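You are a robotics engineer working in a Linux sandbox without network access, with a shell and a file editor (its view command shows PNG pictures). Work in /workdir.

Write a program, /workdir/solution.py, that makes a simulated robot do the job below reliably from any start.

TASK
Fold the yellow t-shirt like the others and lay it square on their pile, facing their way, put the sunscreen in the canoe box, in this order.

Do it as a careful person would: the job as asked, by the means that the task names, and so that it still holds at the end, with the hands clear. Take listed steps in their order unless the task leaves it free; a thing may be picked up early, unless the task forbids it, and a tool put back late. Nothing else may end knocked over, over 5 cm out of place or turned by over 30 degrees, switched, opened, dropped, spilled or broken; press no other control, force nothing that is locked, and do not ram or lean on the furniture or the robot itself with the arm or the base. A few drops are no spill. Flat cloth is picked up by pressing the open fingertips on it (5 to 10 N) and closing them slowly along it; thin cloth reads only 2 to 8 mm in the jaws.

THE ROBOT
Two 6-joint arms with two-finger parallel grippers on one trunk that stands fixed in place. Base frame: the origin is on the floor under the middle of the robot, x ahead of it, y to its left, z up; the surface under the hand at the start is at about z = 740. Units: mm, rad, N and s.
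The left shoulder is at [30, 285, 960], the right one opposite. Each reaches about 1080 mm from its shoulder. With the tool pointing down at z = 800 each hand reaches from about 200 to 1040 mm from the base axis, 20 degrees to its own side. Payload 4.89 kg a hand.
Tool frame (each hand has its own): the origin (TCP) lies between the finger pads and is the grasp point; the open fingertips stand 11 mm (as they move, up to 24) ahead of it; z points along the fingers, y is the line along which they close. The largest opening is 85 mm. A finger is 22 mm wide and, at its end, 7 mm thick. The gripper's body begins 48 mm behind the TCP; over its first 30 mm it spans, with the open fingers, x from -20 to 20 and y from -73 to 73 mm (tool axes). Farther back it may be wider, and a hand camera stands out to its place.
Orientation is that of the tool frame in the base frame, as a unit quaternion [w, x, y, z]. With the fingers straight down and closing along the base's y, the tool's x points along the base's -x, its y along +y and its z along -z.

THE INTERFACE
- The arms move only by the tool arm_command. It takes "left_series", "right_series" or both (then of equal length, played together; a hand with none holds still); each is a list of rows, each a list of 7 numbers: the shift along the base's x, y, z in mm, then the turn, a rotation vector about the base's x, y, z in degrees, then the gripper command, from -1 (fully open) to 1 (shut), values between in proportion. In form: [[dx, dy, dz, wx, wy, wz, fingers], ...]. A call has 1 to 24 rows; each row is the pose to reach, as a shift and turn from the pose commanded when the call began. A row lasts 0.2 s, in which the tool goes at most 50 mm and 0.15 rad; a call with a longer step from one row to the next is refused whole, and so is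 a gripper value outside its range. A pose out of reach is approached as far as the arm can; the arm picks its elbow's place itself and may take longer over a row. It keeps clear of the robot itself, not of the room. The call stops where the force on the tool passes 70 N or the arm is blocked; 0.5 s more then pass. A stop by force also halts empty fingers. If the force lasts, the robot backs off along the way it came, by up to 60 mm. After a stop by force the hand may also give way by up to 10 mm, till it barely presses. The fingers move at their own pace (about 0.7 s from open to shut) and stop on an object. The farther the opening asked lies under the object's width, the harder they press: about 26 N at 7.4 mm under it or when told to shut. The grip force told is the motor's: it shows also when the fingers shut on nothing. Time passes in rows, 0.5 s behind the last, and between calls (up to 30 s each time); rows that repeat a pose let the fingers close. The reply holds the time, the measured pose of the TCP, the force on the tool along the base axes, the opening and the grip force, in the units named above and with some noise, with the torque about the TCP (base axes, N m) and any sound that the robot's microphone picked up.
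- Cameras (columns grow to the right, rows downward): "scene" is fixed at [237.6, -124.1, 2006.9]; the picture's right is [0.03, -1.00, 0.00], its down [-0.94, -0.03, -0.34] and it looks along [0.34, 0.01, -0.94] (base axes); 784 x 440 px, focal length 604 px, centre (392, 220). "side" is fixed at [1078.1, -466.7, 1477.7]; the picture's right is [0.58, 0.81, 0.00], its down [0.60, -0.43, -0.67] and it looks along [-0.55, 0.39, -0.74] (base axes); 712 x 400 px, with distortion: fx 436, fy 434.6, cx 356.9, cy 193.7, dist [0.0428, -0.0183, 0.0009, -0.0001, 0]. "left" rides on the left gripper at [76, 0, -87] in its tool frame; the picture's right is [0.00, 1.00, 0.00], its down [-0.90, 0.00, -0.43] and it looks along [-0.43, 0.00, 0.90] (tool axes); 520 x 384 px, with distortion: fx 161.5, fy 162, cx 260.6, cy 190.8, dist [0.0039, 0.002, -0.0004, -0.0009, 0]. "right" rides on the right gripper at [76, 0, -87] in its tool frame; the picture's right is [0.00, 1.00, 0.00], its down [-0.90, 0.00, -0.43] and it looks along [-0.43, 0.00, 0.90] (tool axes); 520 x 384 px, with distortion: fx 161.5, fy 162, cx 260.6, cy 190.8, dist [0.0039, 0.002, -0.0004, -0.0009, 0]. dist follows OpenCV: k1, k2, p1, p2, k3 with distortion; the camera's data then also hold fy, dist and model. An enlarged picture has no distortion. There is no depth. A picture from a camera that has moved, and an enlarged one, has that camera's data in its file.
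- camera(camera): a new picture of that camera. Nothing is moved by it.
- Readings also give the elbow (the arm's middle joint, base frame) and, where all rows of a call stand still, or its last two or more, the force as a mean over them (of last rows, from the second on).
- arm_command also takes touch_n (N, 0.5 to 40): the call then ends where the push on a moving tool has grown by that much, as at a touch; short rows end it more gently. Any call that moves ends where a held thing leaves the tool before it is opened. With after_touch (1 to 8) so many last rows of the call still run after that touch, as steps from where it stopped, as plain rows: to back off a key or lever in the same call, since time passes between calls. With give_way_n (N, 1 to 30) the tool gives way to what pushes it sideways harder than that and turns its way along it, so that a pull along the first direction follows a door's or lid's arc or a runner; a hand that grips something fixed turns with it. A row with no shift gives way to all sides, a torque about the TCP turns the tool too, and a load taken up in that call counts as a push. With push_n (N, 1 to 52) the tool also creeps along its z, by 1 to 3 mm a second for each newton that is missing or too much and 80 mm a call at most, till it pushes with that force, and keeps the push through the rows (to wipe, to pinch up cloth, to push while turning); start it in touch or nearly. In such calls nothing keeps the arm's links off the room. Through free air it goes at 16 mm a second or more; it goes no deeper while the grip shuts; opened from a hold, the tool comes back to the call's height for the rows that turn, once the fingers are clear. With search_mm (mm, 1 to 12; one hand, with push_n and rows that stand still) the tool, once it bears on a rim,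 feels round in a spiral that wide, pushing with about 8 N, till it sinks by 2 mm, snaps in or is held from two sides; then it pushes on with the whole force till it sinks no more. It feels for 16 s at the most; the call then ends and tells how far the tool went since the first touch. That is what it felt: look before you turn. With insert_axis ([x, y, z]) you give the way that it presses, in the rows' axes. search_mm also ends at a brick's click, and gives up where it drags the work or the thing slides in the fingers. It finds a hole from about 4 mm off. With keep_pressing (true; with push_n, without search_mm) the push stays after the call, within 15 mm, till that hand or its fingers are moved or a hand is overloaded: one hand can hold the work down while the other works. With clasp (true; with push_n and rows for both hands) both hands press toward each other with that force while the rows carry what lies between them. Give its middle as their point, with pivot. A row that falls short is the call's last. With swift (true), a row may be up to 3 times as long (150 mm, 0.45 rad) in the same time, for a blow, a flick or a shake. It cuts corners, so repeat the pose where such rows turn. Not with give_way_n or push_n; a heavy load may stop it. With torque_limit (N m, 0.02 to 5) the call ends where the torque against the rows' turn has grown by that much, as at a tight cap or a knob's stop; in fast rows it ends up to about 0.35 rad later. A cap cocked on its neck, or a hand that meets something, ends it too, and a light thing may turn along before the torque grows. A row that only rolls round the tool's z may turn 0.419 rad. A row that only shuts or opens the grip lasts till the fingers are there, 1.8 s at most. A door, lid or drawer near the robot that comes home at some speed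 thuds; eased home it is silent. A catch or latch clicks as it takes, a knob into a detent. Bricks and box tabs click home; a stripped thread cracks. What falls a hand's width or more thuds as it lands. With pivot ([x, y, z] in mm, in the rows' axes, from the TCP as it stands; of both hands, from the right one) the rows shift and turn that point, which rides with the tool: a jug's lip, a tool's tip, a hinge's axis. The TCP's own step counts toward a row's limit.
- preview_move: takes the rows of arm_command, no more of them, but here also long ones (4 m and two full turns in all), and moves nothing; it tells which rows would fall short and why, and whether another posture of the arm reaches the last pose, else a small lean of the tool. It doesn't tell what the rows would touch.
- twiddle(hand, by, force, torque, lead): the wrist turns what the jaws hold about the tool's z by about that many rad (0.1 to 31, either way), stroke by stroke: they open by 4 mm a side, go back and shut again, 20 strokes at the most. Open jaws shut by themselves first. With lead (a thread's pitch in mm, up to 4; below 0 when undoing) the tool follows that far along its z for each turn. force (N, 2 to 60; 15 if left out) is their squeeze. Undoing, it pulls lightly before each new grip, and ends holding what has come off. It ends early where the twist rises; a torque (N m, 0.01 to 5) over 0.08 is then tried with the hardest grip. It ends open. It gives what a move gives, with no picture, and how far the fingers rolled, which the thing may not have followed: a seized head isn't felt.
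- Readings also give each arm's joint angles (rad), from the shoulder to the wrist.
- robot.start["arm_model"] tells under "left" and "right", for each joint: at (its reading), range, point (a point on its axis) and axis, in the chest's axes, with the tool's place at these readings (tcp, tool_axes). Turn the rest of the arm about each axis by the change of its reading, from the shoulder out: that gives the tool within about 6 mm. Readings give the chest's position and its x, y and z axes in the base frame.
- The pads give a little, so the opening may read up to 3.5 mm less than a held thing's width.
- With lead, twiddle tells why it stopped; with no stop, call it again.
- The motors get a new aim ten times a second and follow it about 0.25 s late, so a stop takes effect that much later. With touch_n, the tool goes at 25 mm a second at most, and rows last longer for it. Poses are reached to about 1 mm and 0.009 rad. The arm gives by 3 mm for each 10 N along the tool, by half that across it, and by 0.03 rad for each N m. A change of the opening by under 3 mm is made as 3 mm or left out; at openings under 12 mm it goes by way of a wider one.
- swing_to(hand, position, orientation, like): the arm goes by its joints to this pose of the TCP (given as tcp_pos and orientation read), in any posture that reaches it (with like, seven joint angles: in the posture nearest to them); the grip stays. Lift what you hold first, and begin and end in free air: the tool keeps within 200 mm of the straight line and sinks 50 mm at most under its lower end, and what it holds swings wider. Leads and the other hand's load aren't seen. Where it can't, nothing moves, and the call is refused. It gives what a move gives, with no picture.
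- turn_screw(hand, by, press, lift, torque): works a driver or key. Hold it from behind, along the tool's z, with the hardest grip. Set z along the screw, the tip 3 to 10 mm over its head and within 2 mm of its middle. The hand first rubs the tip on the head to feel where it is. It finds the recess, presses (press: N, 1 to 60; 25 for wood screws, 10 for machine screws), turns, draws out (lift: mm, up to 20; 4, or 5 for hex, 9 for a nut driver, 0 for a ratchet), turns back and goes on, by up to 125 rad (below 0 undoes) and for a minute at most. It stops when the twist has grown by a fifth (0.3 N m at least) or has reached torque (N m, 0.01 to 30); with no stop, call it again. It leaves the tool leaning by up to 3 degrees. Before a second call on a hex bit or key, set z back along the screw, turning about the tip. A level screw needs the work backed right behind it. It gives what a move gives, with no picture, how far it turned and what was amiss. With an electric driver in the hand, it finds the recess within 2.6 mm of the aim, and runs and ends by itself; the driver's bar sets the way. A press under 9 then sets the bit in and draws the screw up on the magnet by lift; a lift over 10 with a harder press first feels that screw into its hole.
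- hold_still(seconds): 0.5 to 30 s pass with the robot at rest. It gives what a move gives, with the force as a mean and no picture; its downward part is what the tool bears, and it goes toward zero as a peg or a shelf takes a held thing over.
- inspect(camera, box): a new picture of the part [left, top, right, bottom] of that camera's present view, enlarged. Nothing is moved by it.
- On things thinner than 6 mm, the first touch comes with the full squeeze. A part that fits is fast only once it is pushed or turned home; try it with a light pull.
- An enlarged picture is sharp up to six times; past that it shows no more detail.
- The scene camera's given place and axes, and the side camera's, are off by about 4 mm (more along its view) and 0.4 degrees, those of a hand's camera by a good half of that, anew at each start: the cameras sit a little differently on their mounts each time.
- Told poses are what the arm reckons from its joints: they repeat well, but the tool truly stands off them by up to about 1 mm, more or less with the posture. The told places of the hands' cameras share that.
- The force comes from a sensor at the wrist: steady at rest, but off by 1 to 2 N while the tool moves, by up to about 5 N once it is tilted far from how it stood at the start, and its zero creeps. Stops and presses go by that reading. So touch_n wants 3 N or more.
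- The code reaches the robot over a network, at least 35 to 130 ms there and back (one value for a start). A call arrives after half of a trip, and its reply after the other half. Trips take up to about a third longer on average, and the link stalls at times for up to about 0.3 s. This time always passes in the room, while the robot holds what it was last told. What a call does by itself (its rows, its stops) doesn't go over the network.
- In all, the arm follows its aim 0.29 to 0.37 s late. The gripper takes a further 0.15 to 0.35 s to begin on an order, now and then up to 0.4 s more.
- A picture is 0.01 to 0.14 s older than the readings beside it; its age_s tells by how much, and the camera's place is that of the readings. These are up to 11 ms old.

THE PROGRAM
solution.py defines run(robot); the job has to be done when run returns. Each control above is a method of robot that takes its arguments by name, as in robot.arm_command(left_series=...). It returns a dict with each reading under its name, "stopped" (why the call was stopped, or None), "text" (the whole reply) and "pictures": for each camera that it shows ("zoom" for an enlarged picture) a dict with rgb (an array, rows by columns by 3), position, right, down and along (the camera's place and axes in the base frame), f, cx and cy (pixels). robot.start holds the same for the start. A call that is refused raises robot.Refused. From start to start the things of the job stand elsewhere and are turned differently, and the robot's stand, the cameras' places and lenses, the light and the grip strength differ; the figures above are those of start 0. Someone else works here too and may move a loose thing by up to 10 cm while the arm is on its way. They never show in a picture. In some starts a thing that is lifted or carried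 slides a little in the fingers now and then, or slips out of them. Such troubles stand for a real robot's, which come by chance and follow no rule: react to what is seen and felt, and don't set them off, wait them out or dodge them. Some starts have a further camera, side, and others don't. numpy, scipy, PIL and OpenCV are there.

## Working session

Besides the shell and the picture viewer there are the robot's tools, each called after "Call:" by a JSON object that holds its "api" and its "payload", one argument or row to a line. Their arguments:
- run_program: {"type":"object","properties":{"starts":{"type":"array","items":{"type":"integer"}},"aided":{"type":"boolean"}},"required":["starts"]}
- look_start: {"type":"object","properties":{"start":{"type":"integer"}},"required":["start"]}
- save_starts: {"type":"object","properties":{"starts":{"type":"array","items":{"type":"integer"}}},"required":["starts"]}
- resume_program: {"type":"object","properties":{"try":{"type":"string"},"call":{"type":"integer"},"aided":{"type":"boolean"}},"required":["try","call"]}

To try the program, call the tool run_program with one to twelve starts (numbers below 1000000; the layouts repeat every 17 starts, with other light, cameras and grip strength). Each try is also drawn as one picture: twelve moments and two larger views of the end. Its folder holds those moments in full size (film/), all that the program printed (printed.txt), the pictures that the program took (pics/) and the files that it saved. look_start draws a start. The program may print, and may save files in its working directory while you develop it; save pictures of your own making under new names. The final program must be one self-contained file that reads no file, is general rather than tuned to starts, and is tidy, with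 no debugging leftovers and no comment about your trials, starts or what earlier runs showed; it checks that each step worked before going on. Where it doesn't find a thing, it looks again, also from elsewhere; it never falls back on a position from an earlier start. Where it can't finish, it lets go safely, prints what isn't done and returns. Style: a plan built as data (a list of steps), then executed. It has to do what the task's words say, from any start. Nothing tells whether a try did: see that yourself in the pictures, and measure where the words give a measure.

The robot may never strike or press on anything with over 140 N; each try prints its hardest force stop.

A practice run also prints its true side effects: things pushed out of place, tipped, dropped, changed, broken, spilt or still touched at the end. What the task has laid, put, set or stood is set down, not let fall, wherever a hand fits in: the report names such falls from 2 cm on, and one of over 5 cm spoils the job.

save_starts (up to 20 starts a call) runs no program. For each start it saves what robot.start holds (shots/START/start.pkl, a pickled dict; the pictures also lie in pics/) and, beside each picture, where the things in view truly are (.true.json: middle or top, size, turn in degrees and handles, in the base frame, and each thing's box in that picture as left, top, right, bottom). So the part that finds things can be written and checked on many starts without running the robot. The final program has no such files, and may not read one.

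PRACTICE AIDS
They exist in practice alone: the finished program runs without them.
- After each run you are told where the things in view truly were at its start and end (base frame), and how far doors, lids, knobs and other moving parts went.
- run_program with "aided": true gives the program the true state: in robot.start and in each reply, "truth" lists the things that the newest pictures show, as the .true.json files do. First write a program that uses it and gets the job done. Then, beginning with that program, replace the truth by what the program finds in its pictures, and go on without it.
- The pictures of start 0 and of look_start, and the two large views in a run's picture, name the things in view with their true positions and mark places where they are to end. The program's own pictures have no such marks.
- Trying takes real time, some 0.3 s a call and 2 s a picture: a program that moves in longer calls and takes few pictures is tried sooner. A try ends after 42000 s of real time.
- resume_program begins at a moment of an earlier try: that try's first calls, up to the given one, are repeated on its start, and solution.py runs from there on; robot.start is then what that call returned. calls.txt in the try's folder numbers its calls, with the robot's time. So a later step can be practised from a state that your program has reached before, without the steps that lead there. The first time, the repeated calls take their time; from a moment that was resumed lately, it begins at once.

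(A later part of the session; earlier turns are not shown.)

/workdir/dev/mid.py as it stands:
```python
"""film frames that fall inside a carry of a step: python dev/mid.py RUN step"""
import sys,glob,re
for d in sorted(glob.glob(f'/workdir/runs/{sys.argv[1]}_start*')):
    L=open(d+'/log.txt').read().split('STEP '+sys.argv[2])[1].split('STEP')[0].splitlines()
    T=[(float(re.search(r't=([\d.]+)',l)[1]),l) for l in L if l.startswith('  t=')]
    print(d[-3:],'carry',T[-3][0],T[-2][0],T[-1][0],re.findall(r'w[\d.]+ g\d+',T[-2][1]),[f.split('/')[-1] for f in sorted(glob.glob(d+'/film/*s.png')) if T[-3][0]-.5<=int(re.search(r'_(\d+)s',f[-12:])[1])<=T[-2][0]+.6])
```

View /tmp/s1.png

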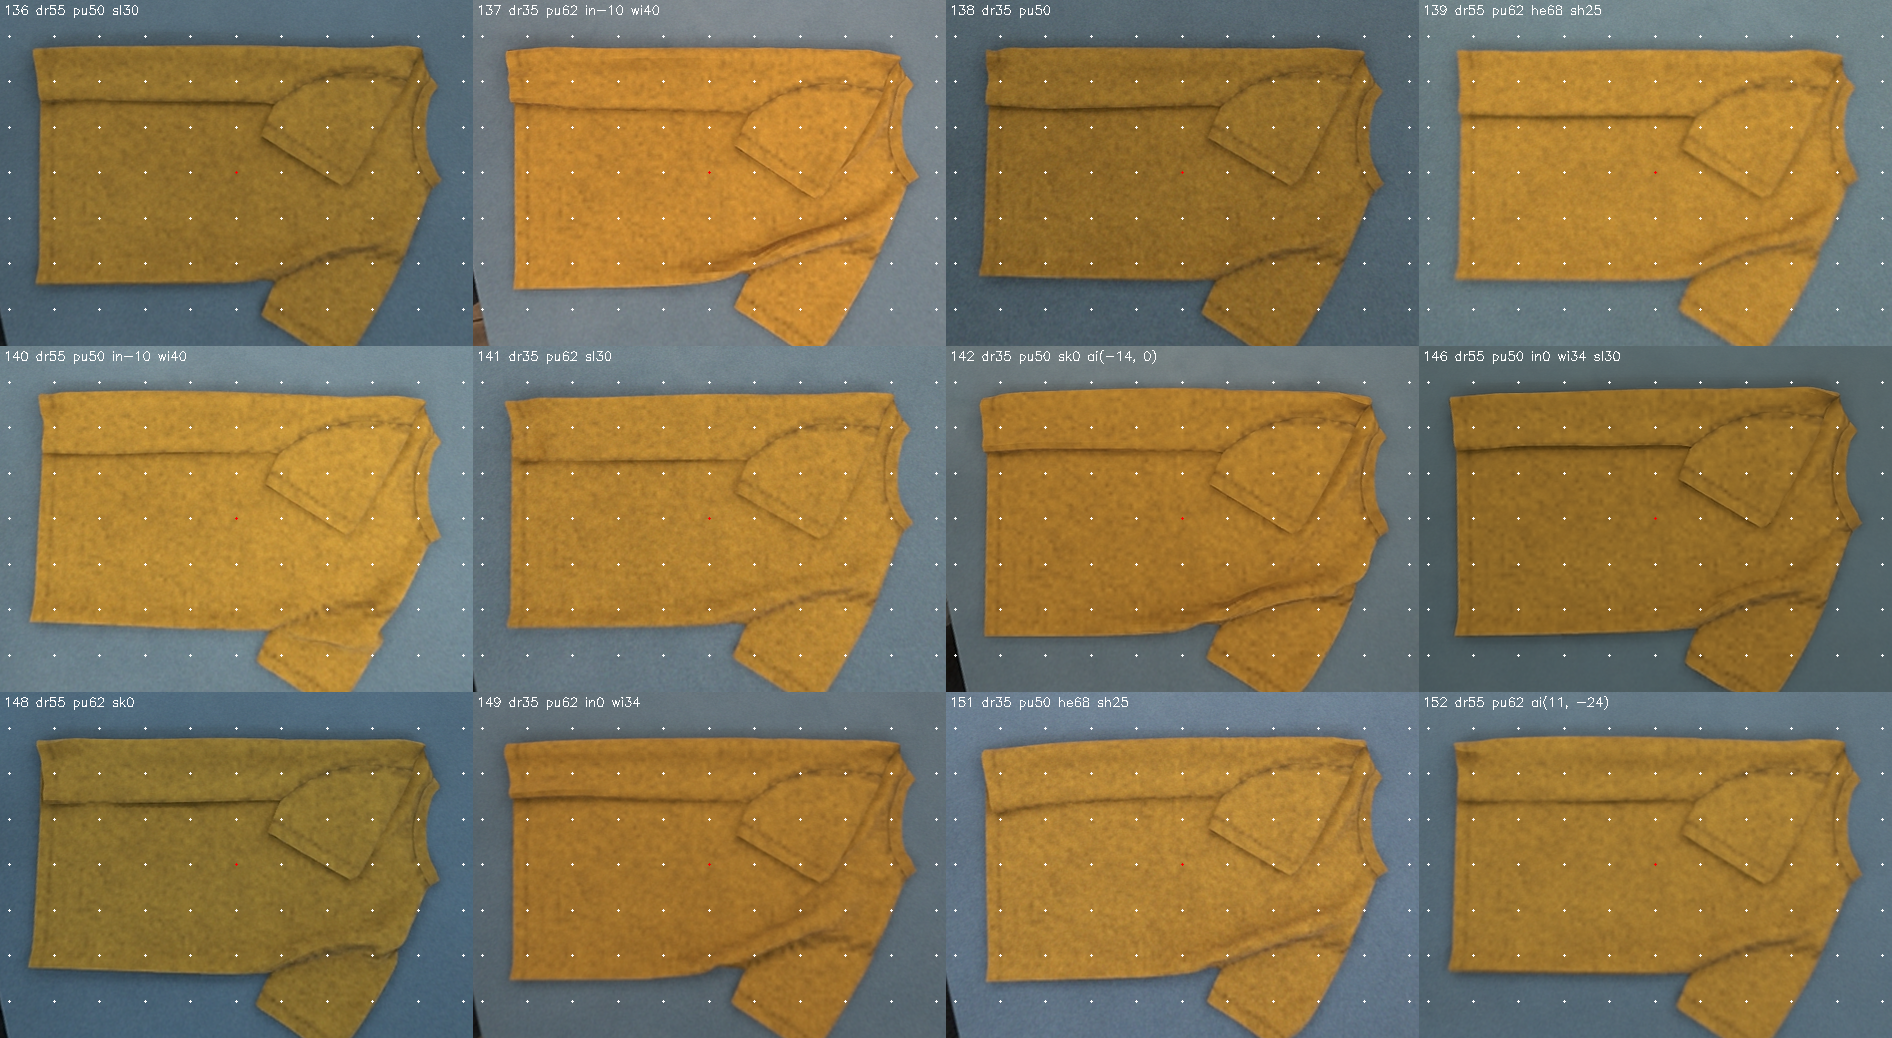

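View /tmp/s2.png

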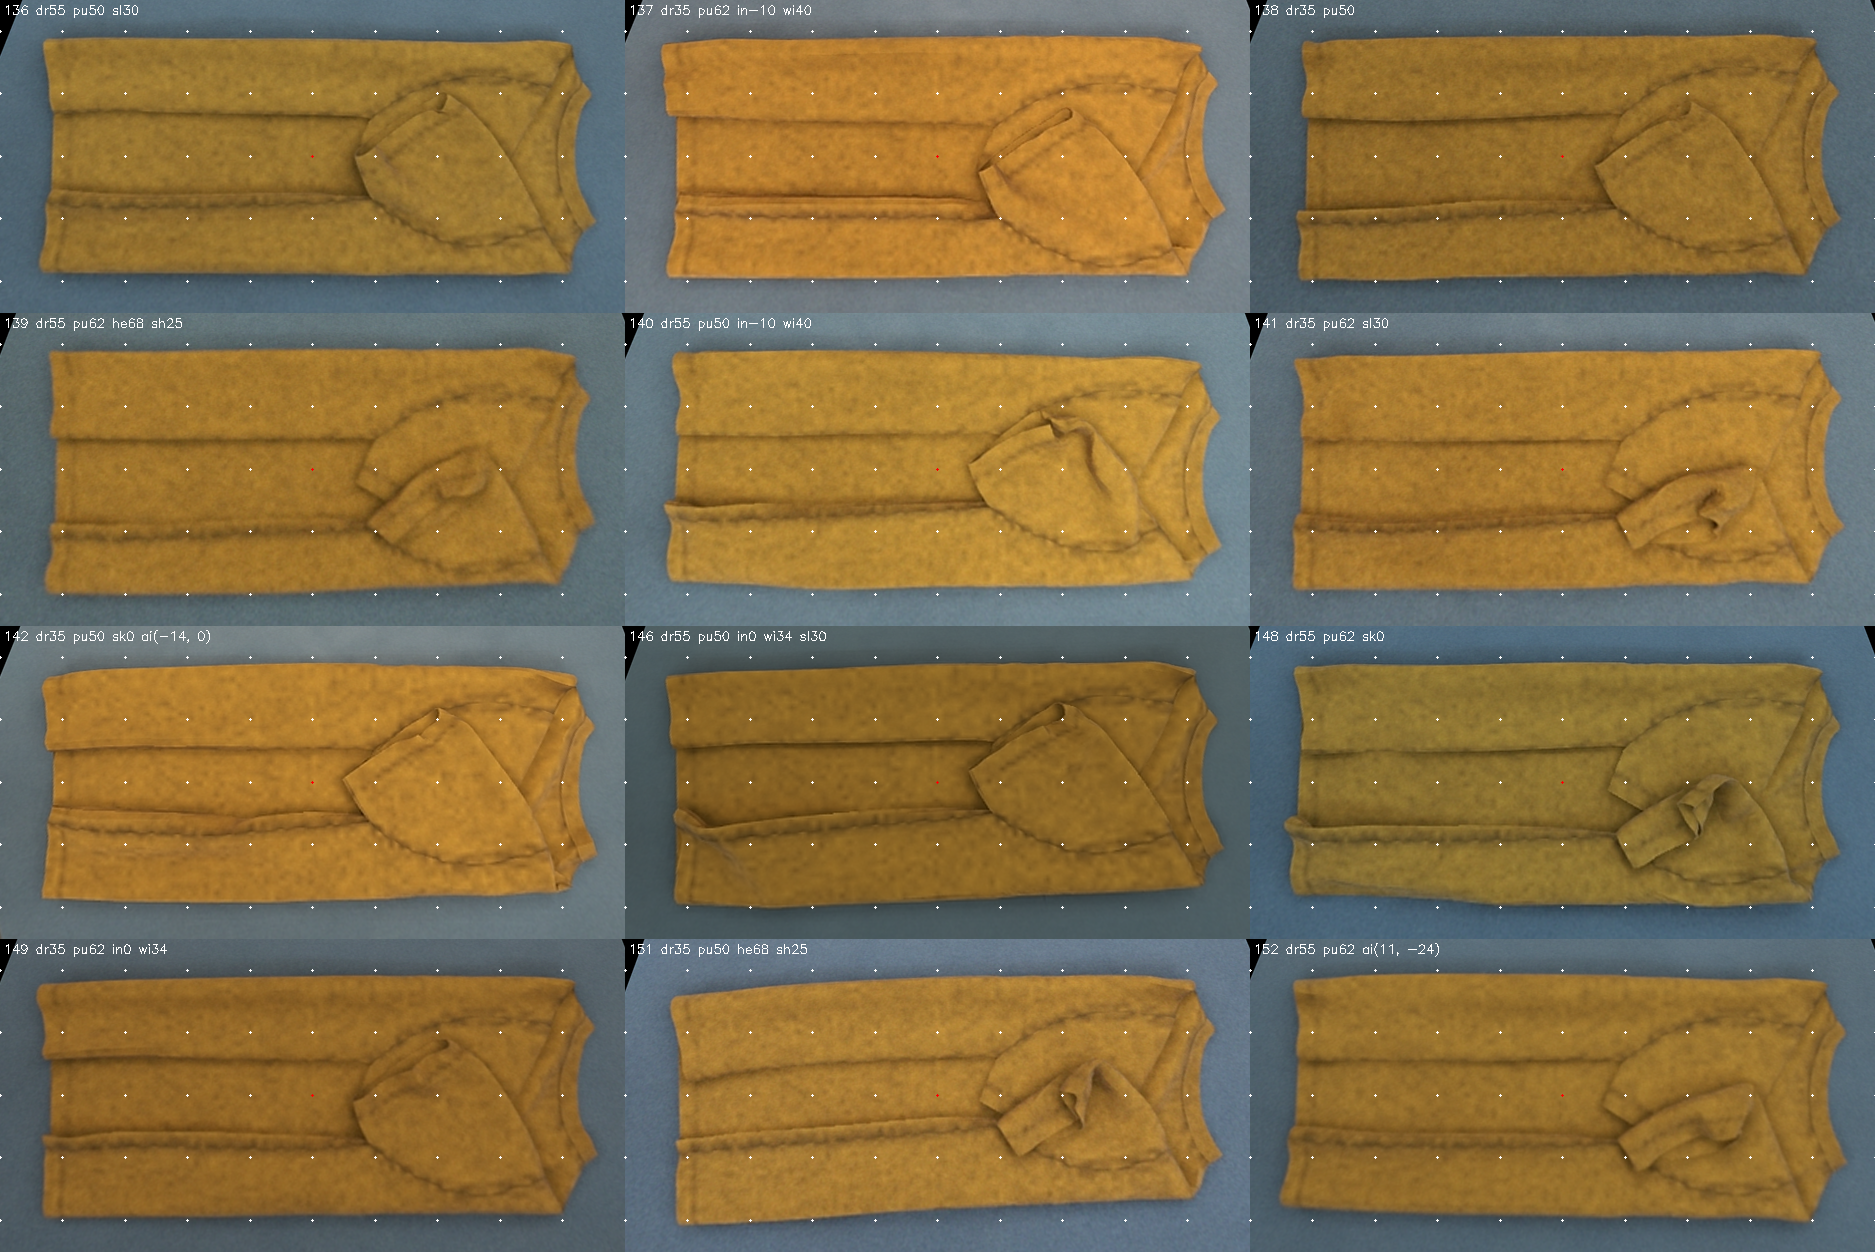

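View /tmp/s3.png

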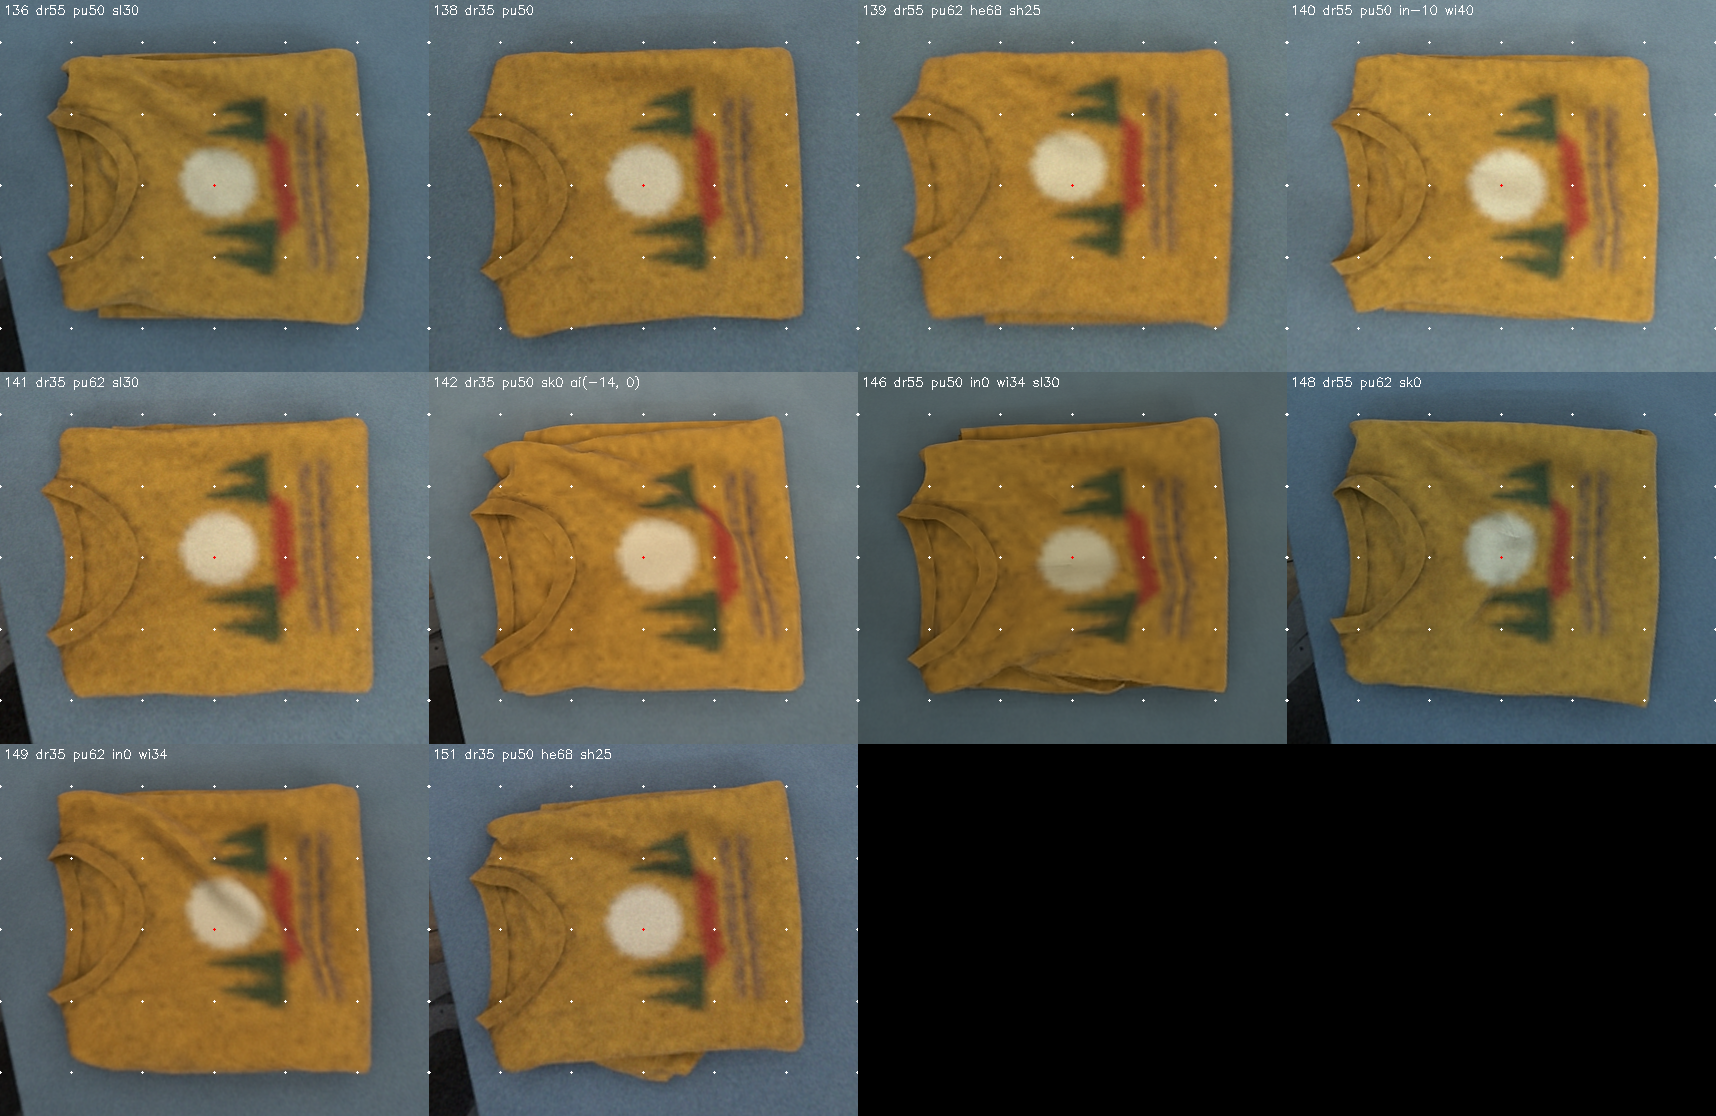

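View /tmp/s4.png

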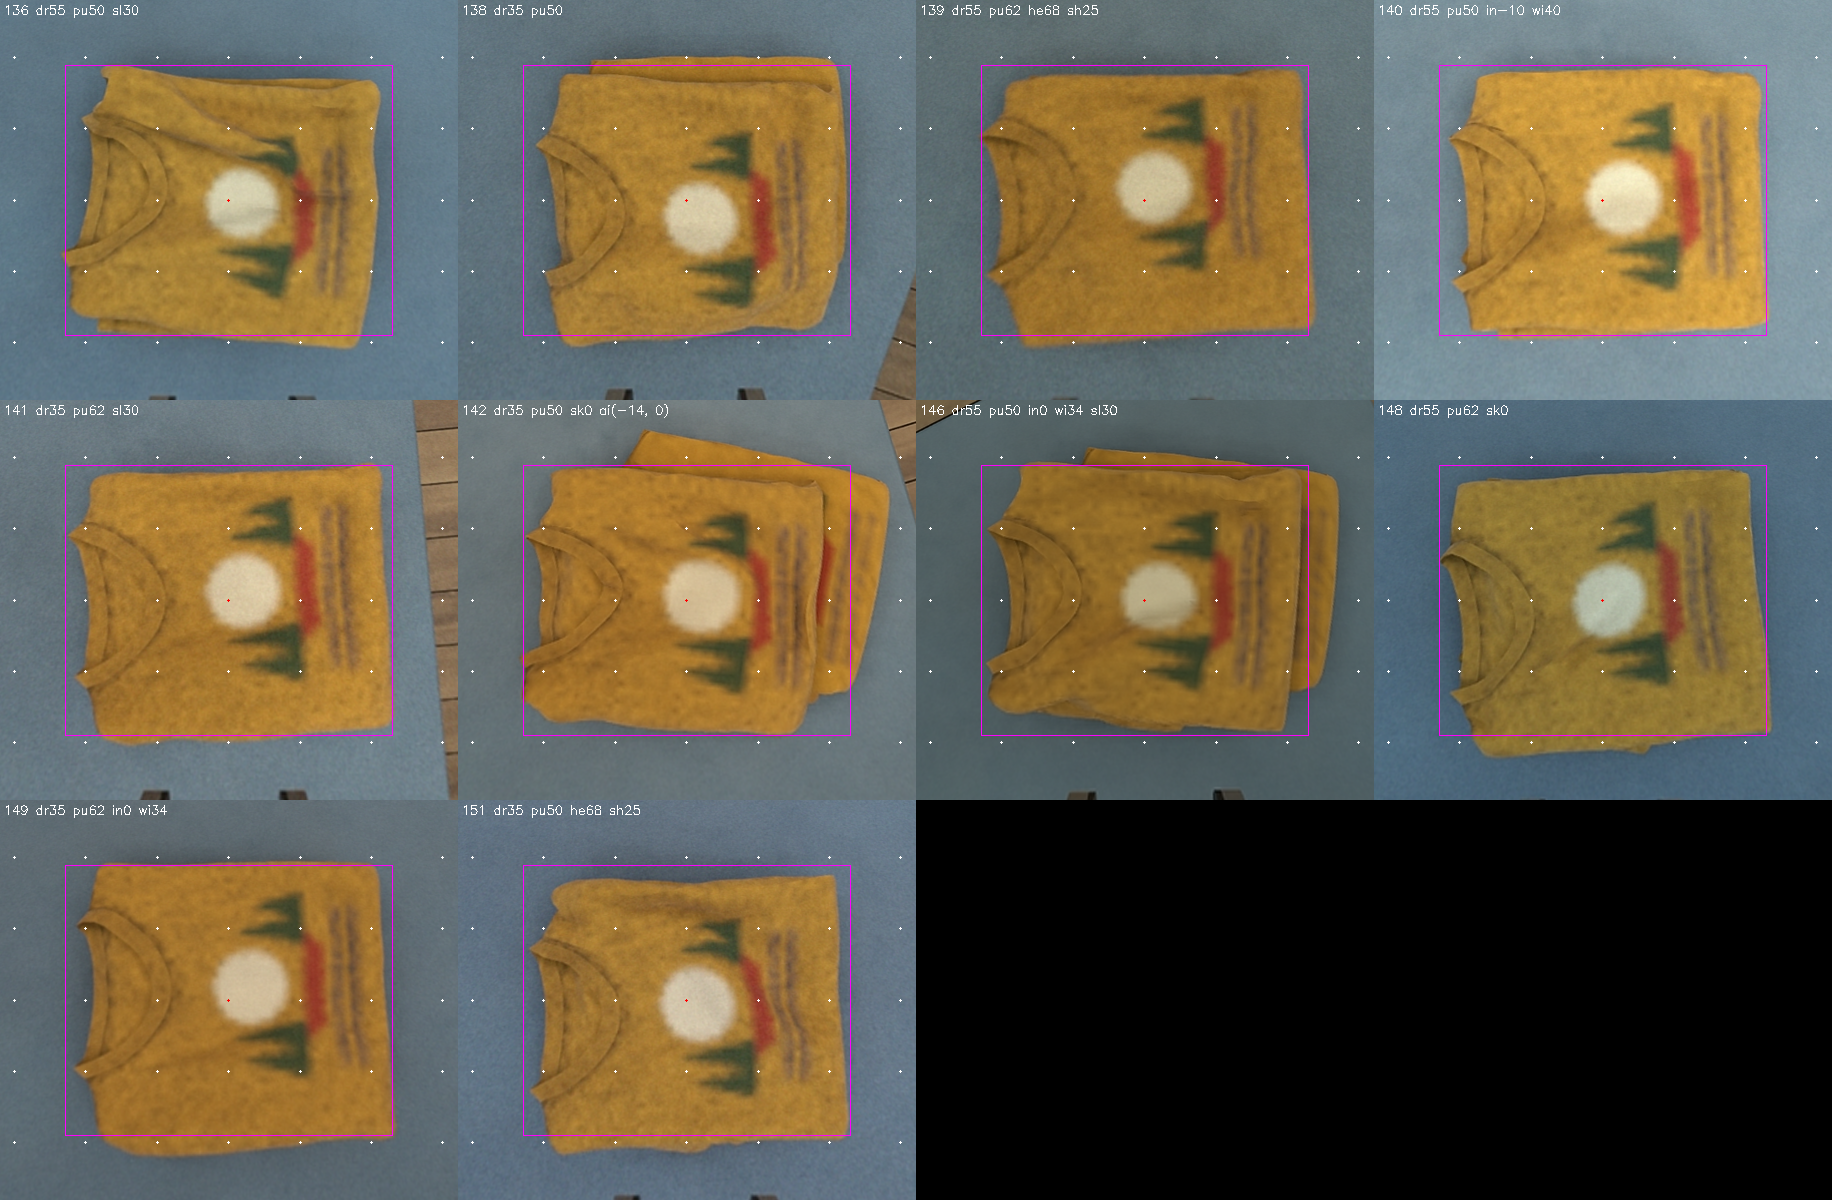

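```bash
cd /workdir
python dev/mid.py 016 lay_on_pile 2>&1 | tail -14; python dev/mid.py 015 lay_on_pile | tail -12; sed -n '/STEP box_sun/,$p' runs/016_start146/log.txt | cut -c1-150; for s in 152 151 137 148 139; do echo $s; sed -n '/STEP fold_in_half/,/STEP line_up/p' runs/016_start$s/log.txt | grep -E "push_n|depth" | head -3 | cut -c1-150; done
```

```text
136 carry 130.2 135.1 137.7 ['w8.4 g25'] []
Traceback (most recent call last):
  File "/workdir/dev/mid.py", line 4, in <module>
    L=open(d+'/log.txt').read().split('STEP '+sys.argv[2])[1].split('STEP')[0].splitlines()
      ~~~~~~~~~~~~~~~~~~~~~~~~~~~~~~~~~~~~~~~~~~~~~~~~~~~~^^^
IndexError: list index out of range
119 carry 141.6 146.4 149.0 ['w5.6 g25'] ['09_146s.png']
120 carry 140.7 144.9 147.5 ['w4.3 g21'] []
122 carry 137.6 142.4 145.2 ['w6.9 g25'] []
125 carry 142.5 147.0 149.6 ['w4.0 g14'] []
126 carry 138.7 143.7 146.2 ['w7.2 g16'] []
127 carry 162.0 166.7 169.3 ['w6.7 g28'] []
128 carry 143.6 148.2 150.8 ['w4.0 g38'] []
129 carry 138.3 143.2 145.7 ['w5.3 g32'] []
130 carry 147.8 152.5 155.2 ['w10.1 g20'] ['09_148s.png']
132 carry 147.8 153.2 155.7 ['w4.3 g30'] []
133 carry 170.3 175.1 177.6 ['w7.1 g15'] []
135 carry 180.9 185.3 188.0 ['w4.8 g13'] []
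STEP box_sunscreen 1964
  t=151.0   | r (727 -269) h369 y0 F[0, 0, 0] w25.6 g0 
  t=153.1   | r (730 -183) h205 y0 F[0, 0, 0] w25.6 g0 
FOUND canoe box [687.2, -180.1] 15986 null
  t=155.0   | r (728 -269) h369 y0 F[0, 0, 0] w25.6 g0 
  t=158.7   | r (939 -492) h150 y-90 F[0, 0, 0] w26.0 g0 
  t=160.2   | r (1010 -553) h152 y-91 F[-8, 17, 1] w25.6 g0 
  t=161.4   | r (1034 -554) h159 y-90 F[-16, 25, 11] w25.6 g0 
  bottle [1057.0, -476.3] 219.5 202.5
AGAIN the sunscreen has gone from its place
  t=164.9   | r (726 -280) h357 y1 F[0, 1, -1] w25.6 g0 
TROUBLE the right hand did not get through (it fell short)
  t=165.9   | l (688 556) h244 y-116 F[0, 0, 1] w30.4 g0 | r (726 -281) h357 y1 F[0, 0, -1] w25.6 g0 
END {}
152
  depth 46.6 51.8
  t=87.3 {'push_n': 7}  | l (748 274) h3 y-102 F[0, 0, 2] w37.2 g0 | r (710 125) h4 y77 F[-1, 0, 4] w37.2 g1 
  t=90.2 {'push_n': 7}  | l (732 277) h4 y-102 F[-1, 0, 9] w3.6 g35 | r (694 128) h5 y77 F[1, -1, 7] w0.0 g0 
151
  depth 52.2 46.6
  t=92.1 {'push_n': 7}  | l (780 308) h3 y-99 F[0, 0, 3] w38.7 g0 | r (762 162) h5 y80 F[0, 0, 3] w36.8 g1 
  t=94.9 {'push_n': 7}  | l (764 310) h4 y-99 F[1, -1, 8] w4.5 g29 | r (745 165) h4 y80 F[-1, 0, 8] w0.0 g23 
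137
  depth 46.1 51.1
  t=96.6 {'push_n': 7}  | l (785 184) h3 y-101 F[0, 0, 1] w40.5 g0 | r (750 34) h4 y78 F[0, -1, 4] w40.1 g1 
  t=99.4 {'push_n': 7}  | l (767 188) h3 y-101 F[0, -1, 8] w4.1 g30 | r (733 38) h5 y78 F[2, 0, 7] w1.7 g0 
148
  depth 46.0 52.0
  t=91.7 {'push_n': 7}  | l (737 284) h3 y-102 F[0, -1, 2] w36.5 g1 | r (698 135) h4 y77 F[0, 0, 2] w36.5 g0 
  t=94.5 {'push_n': 7}  | l (722 287) h4 y-102 F[2, -1, 6] w4.0 g25 | r (682 140) h4 y77 F[0, 1, 7] w4.0 g25 
139
  depth 45.1 53.0
  t=93.8 {'push_n': 7}  | l (740 205) h3 y-101 F[0, 0, 2] w37.2 g0 | r (703 55) h4 y79 F[-1, 0, 4] w38.7 g0 
  t=96.0 {'push_n': 7}  | l (724 208) h3 y-101 F[1, -1, 8] w3.9 g28 | r (688 59) h5 y79 F[1, 0, 8] w3.9 g5 
```

```bash
cd /workdir; ls runs/016_start146/pics/*.png | tail -8; grep "pile top" runs/016_start146/log.txt; python - <<'E'
import cv2,glob,numpy as np
fs=sorted(glob.glob('runs/016_start146/pics/*.png'))[-6:]
ims=[cv2.resize(cv2.imread(f),(520,384)) for f in fs]
for i,f in zip(ims,fs): cv2.putText(i,f[-14:],(3,14),0,.5,(255,255,255),1)
cv2.imwrite('/tmp/a.png',np.vstack([np.hstack(ims[:3]),np.hstack(ims[3:])]))
E
```

```text
runs/016_start146/pics/087_zoom.png
runs/016_start146/pics/096_zoom.png
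runs/016_start146/pics/098_right.png
runs/016_start146/pics/100_zoom.png
runs/016_start146/pics/103_right.png
runs/016_start146/pics/105_zoom.png
runs/016_start146/pics/107_zoom.png
runs/016_start146/pics/109_zoom.png
pile top 36.0 size [227.0, 188.0] table [190.5, -505.2] [948.8, 799.8]
```

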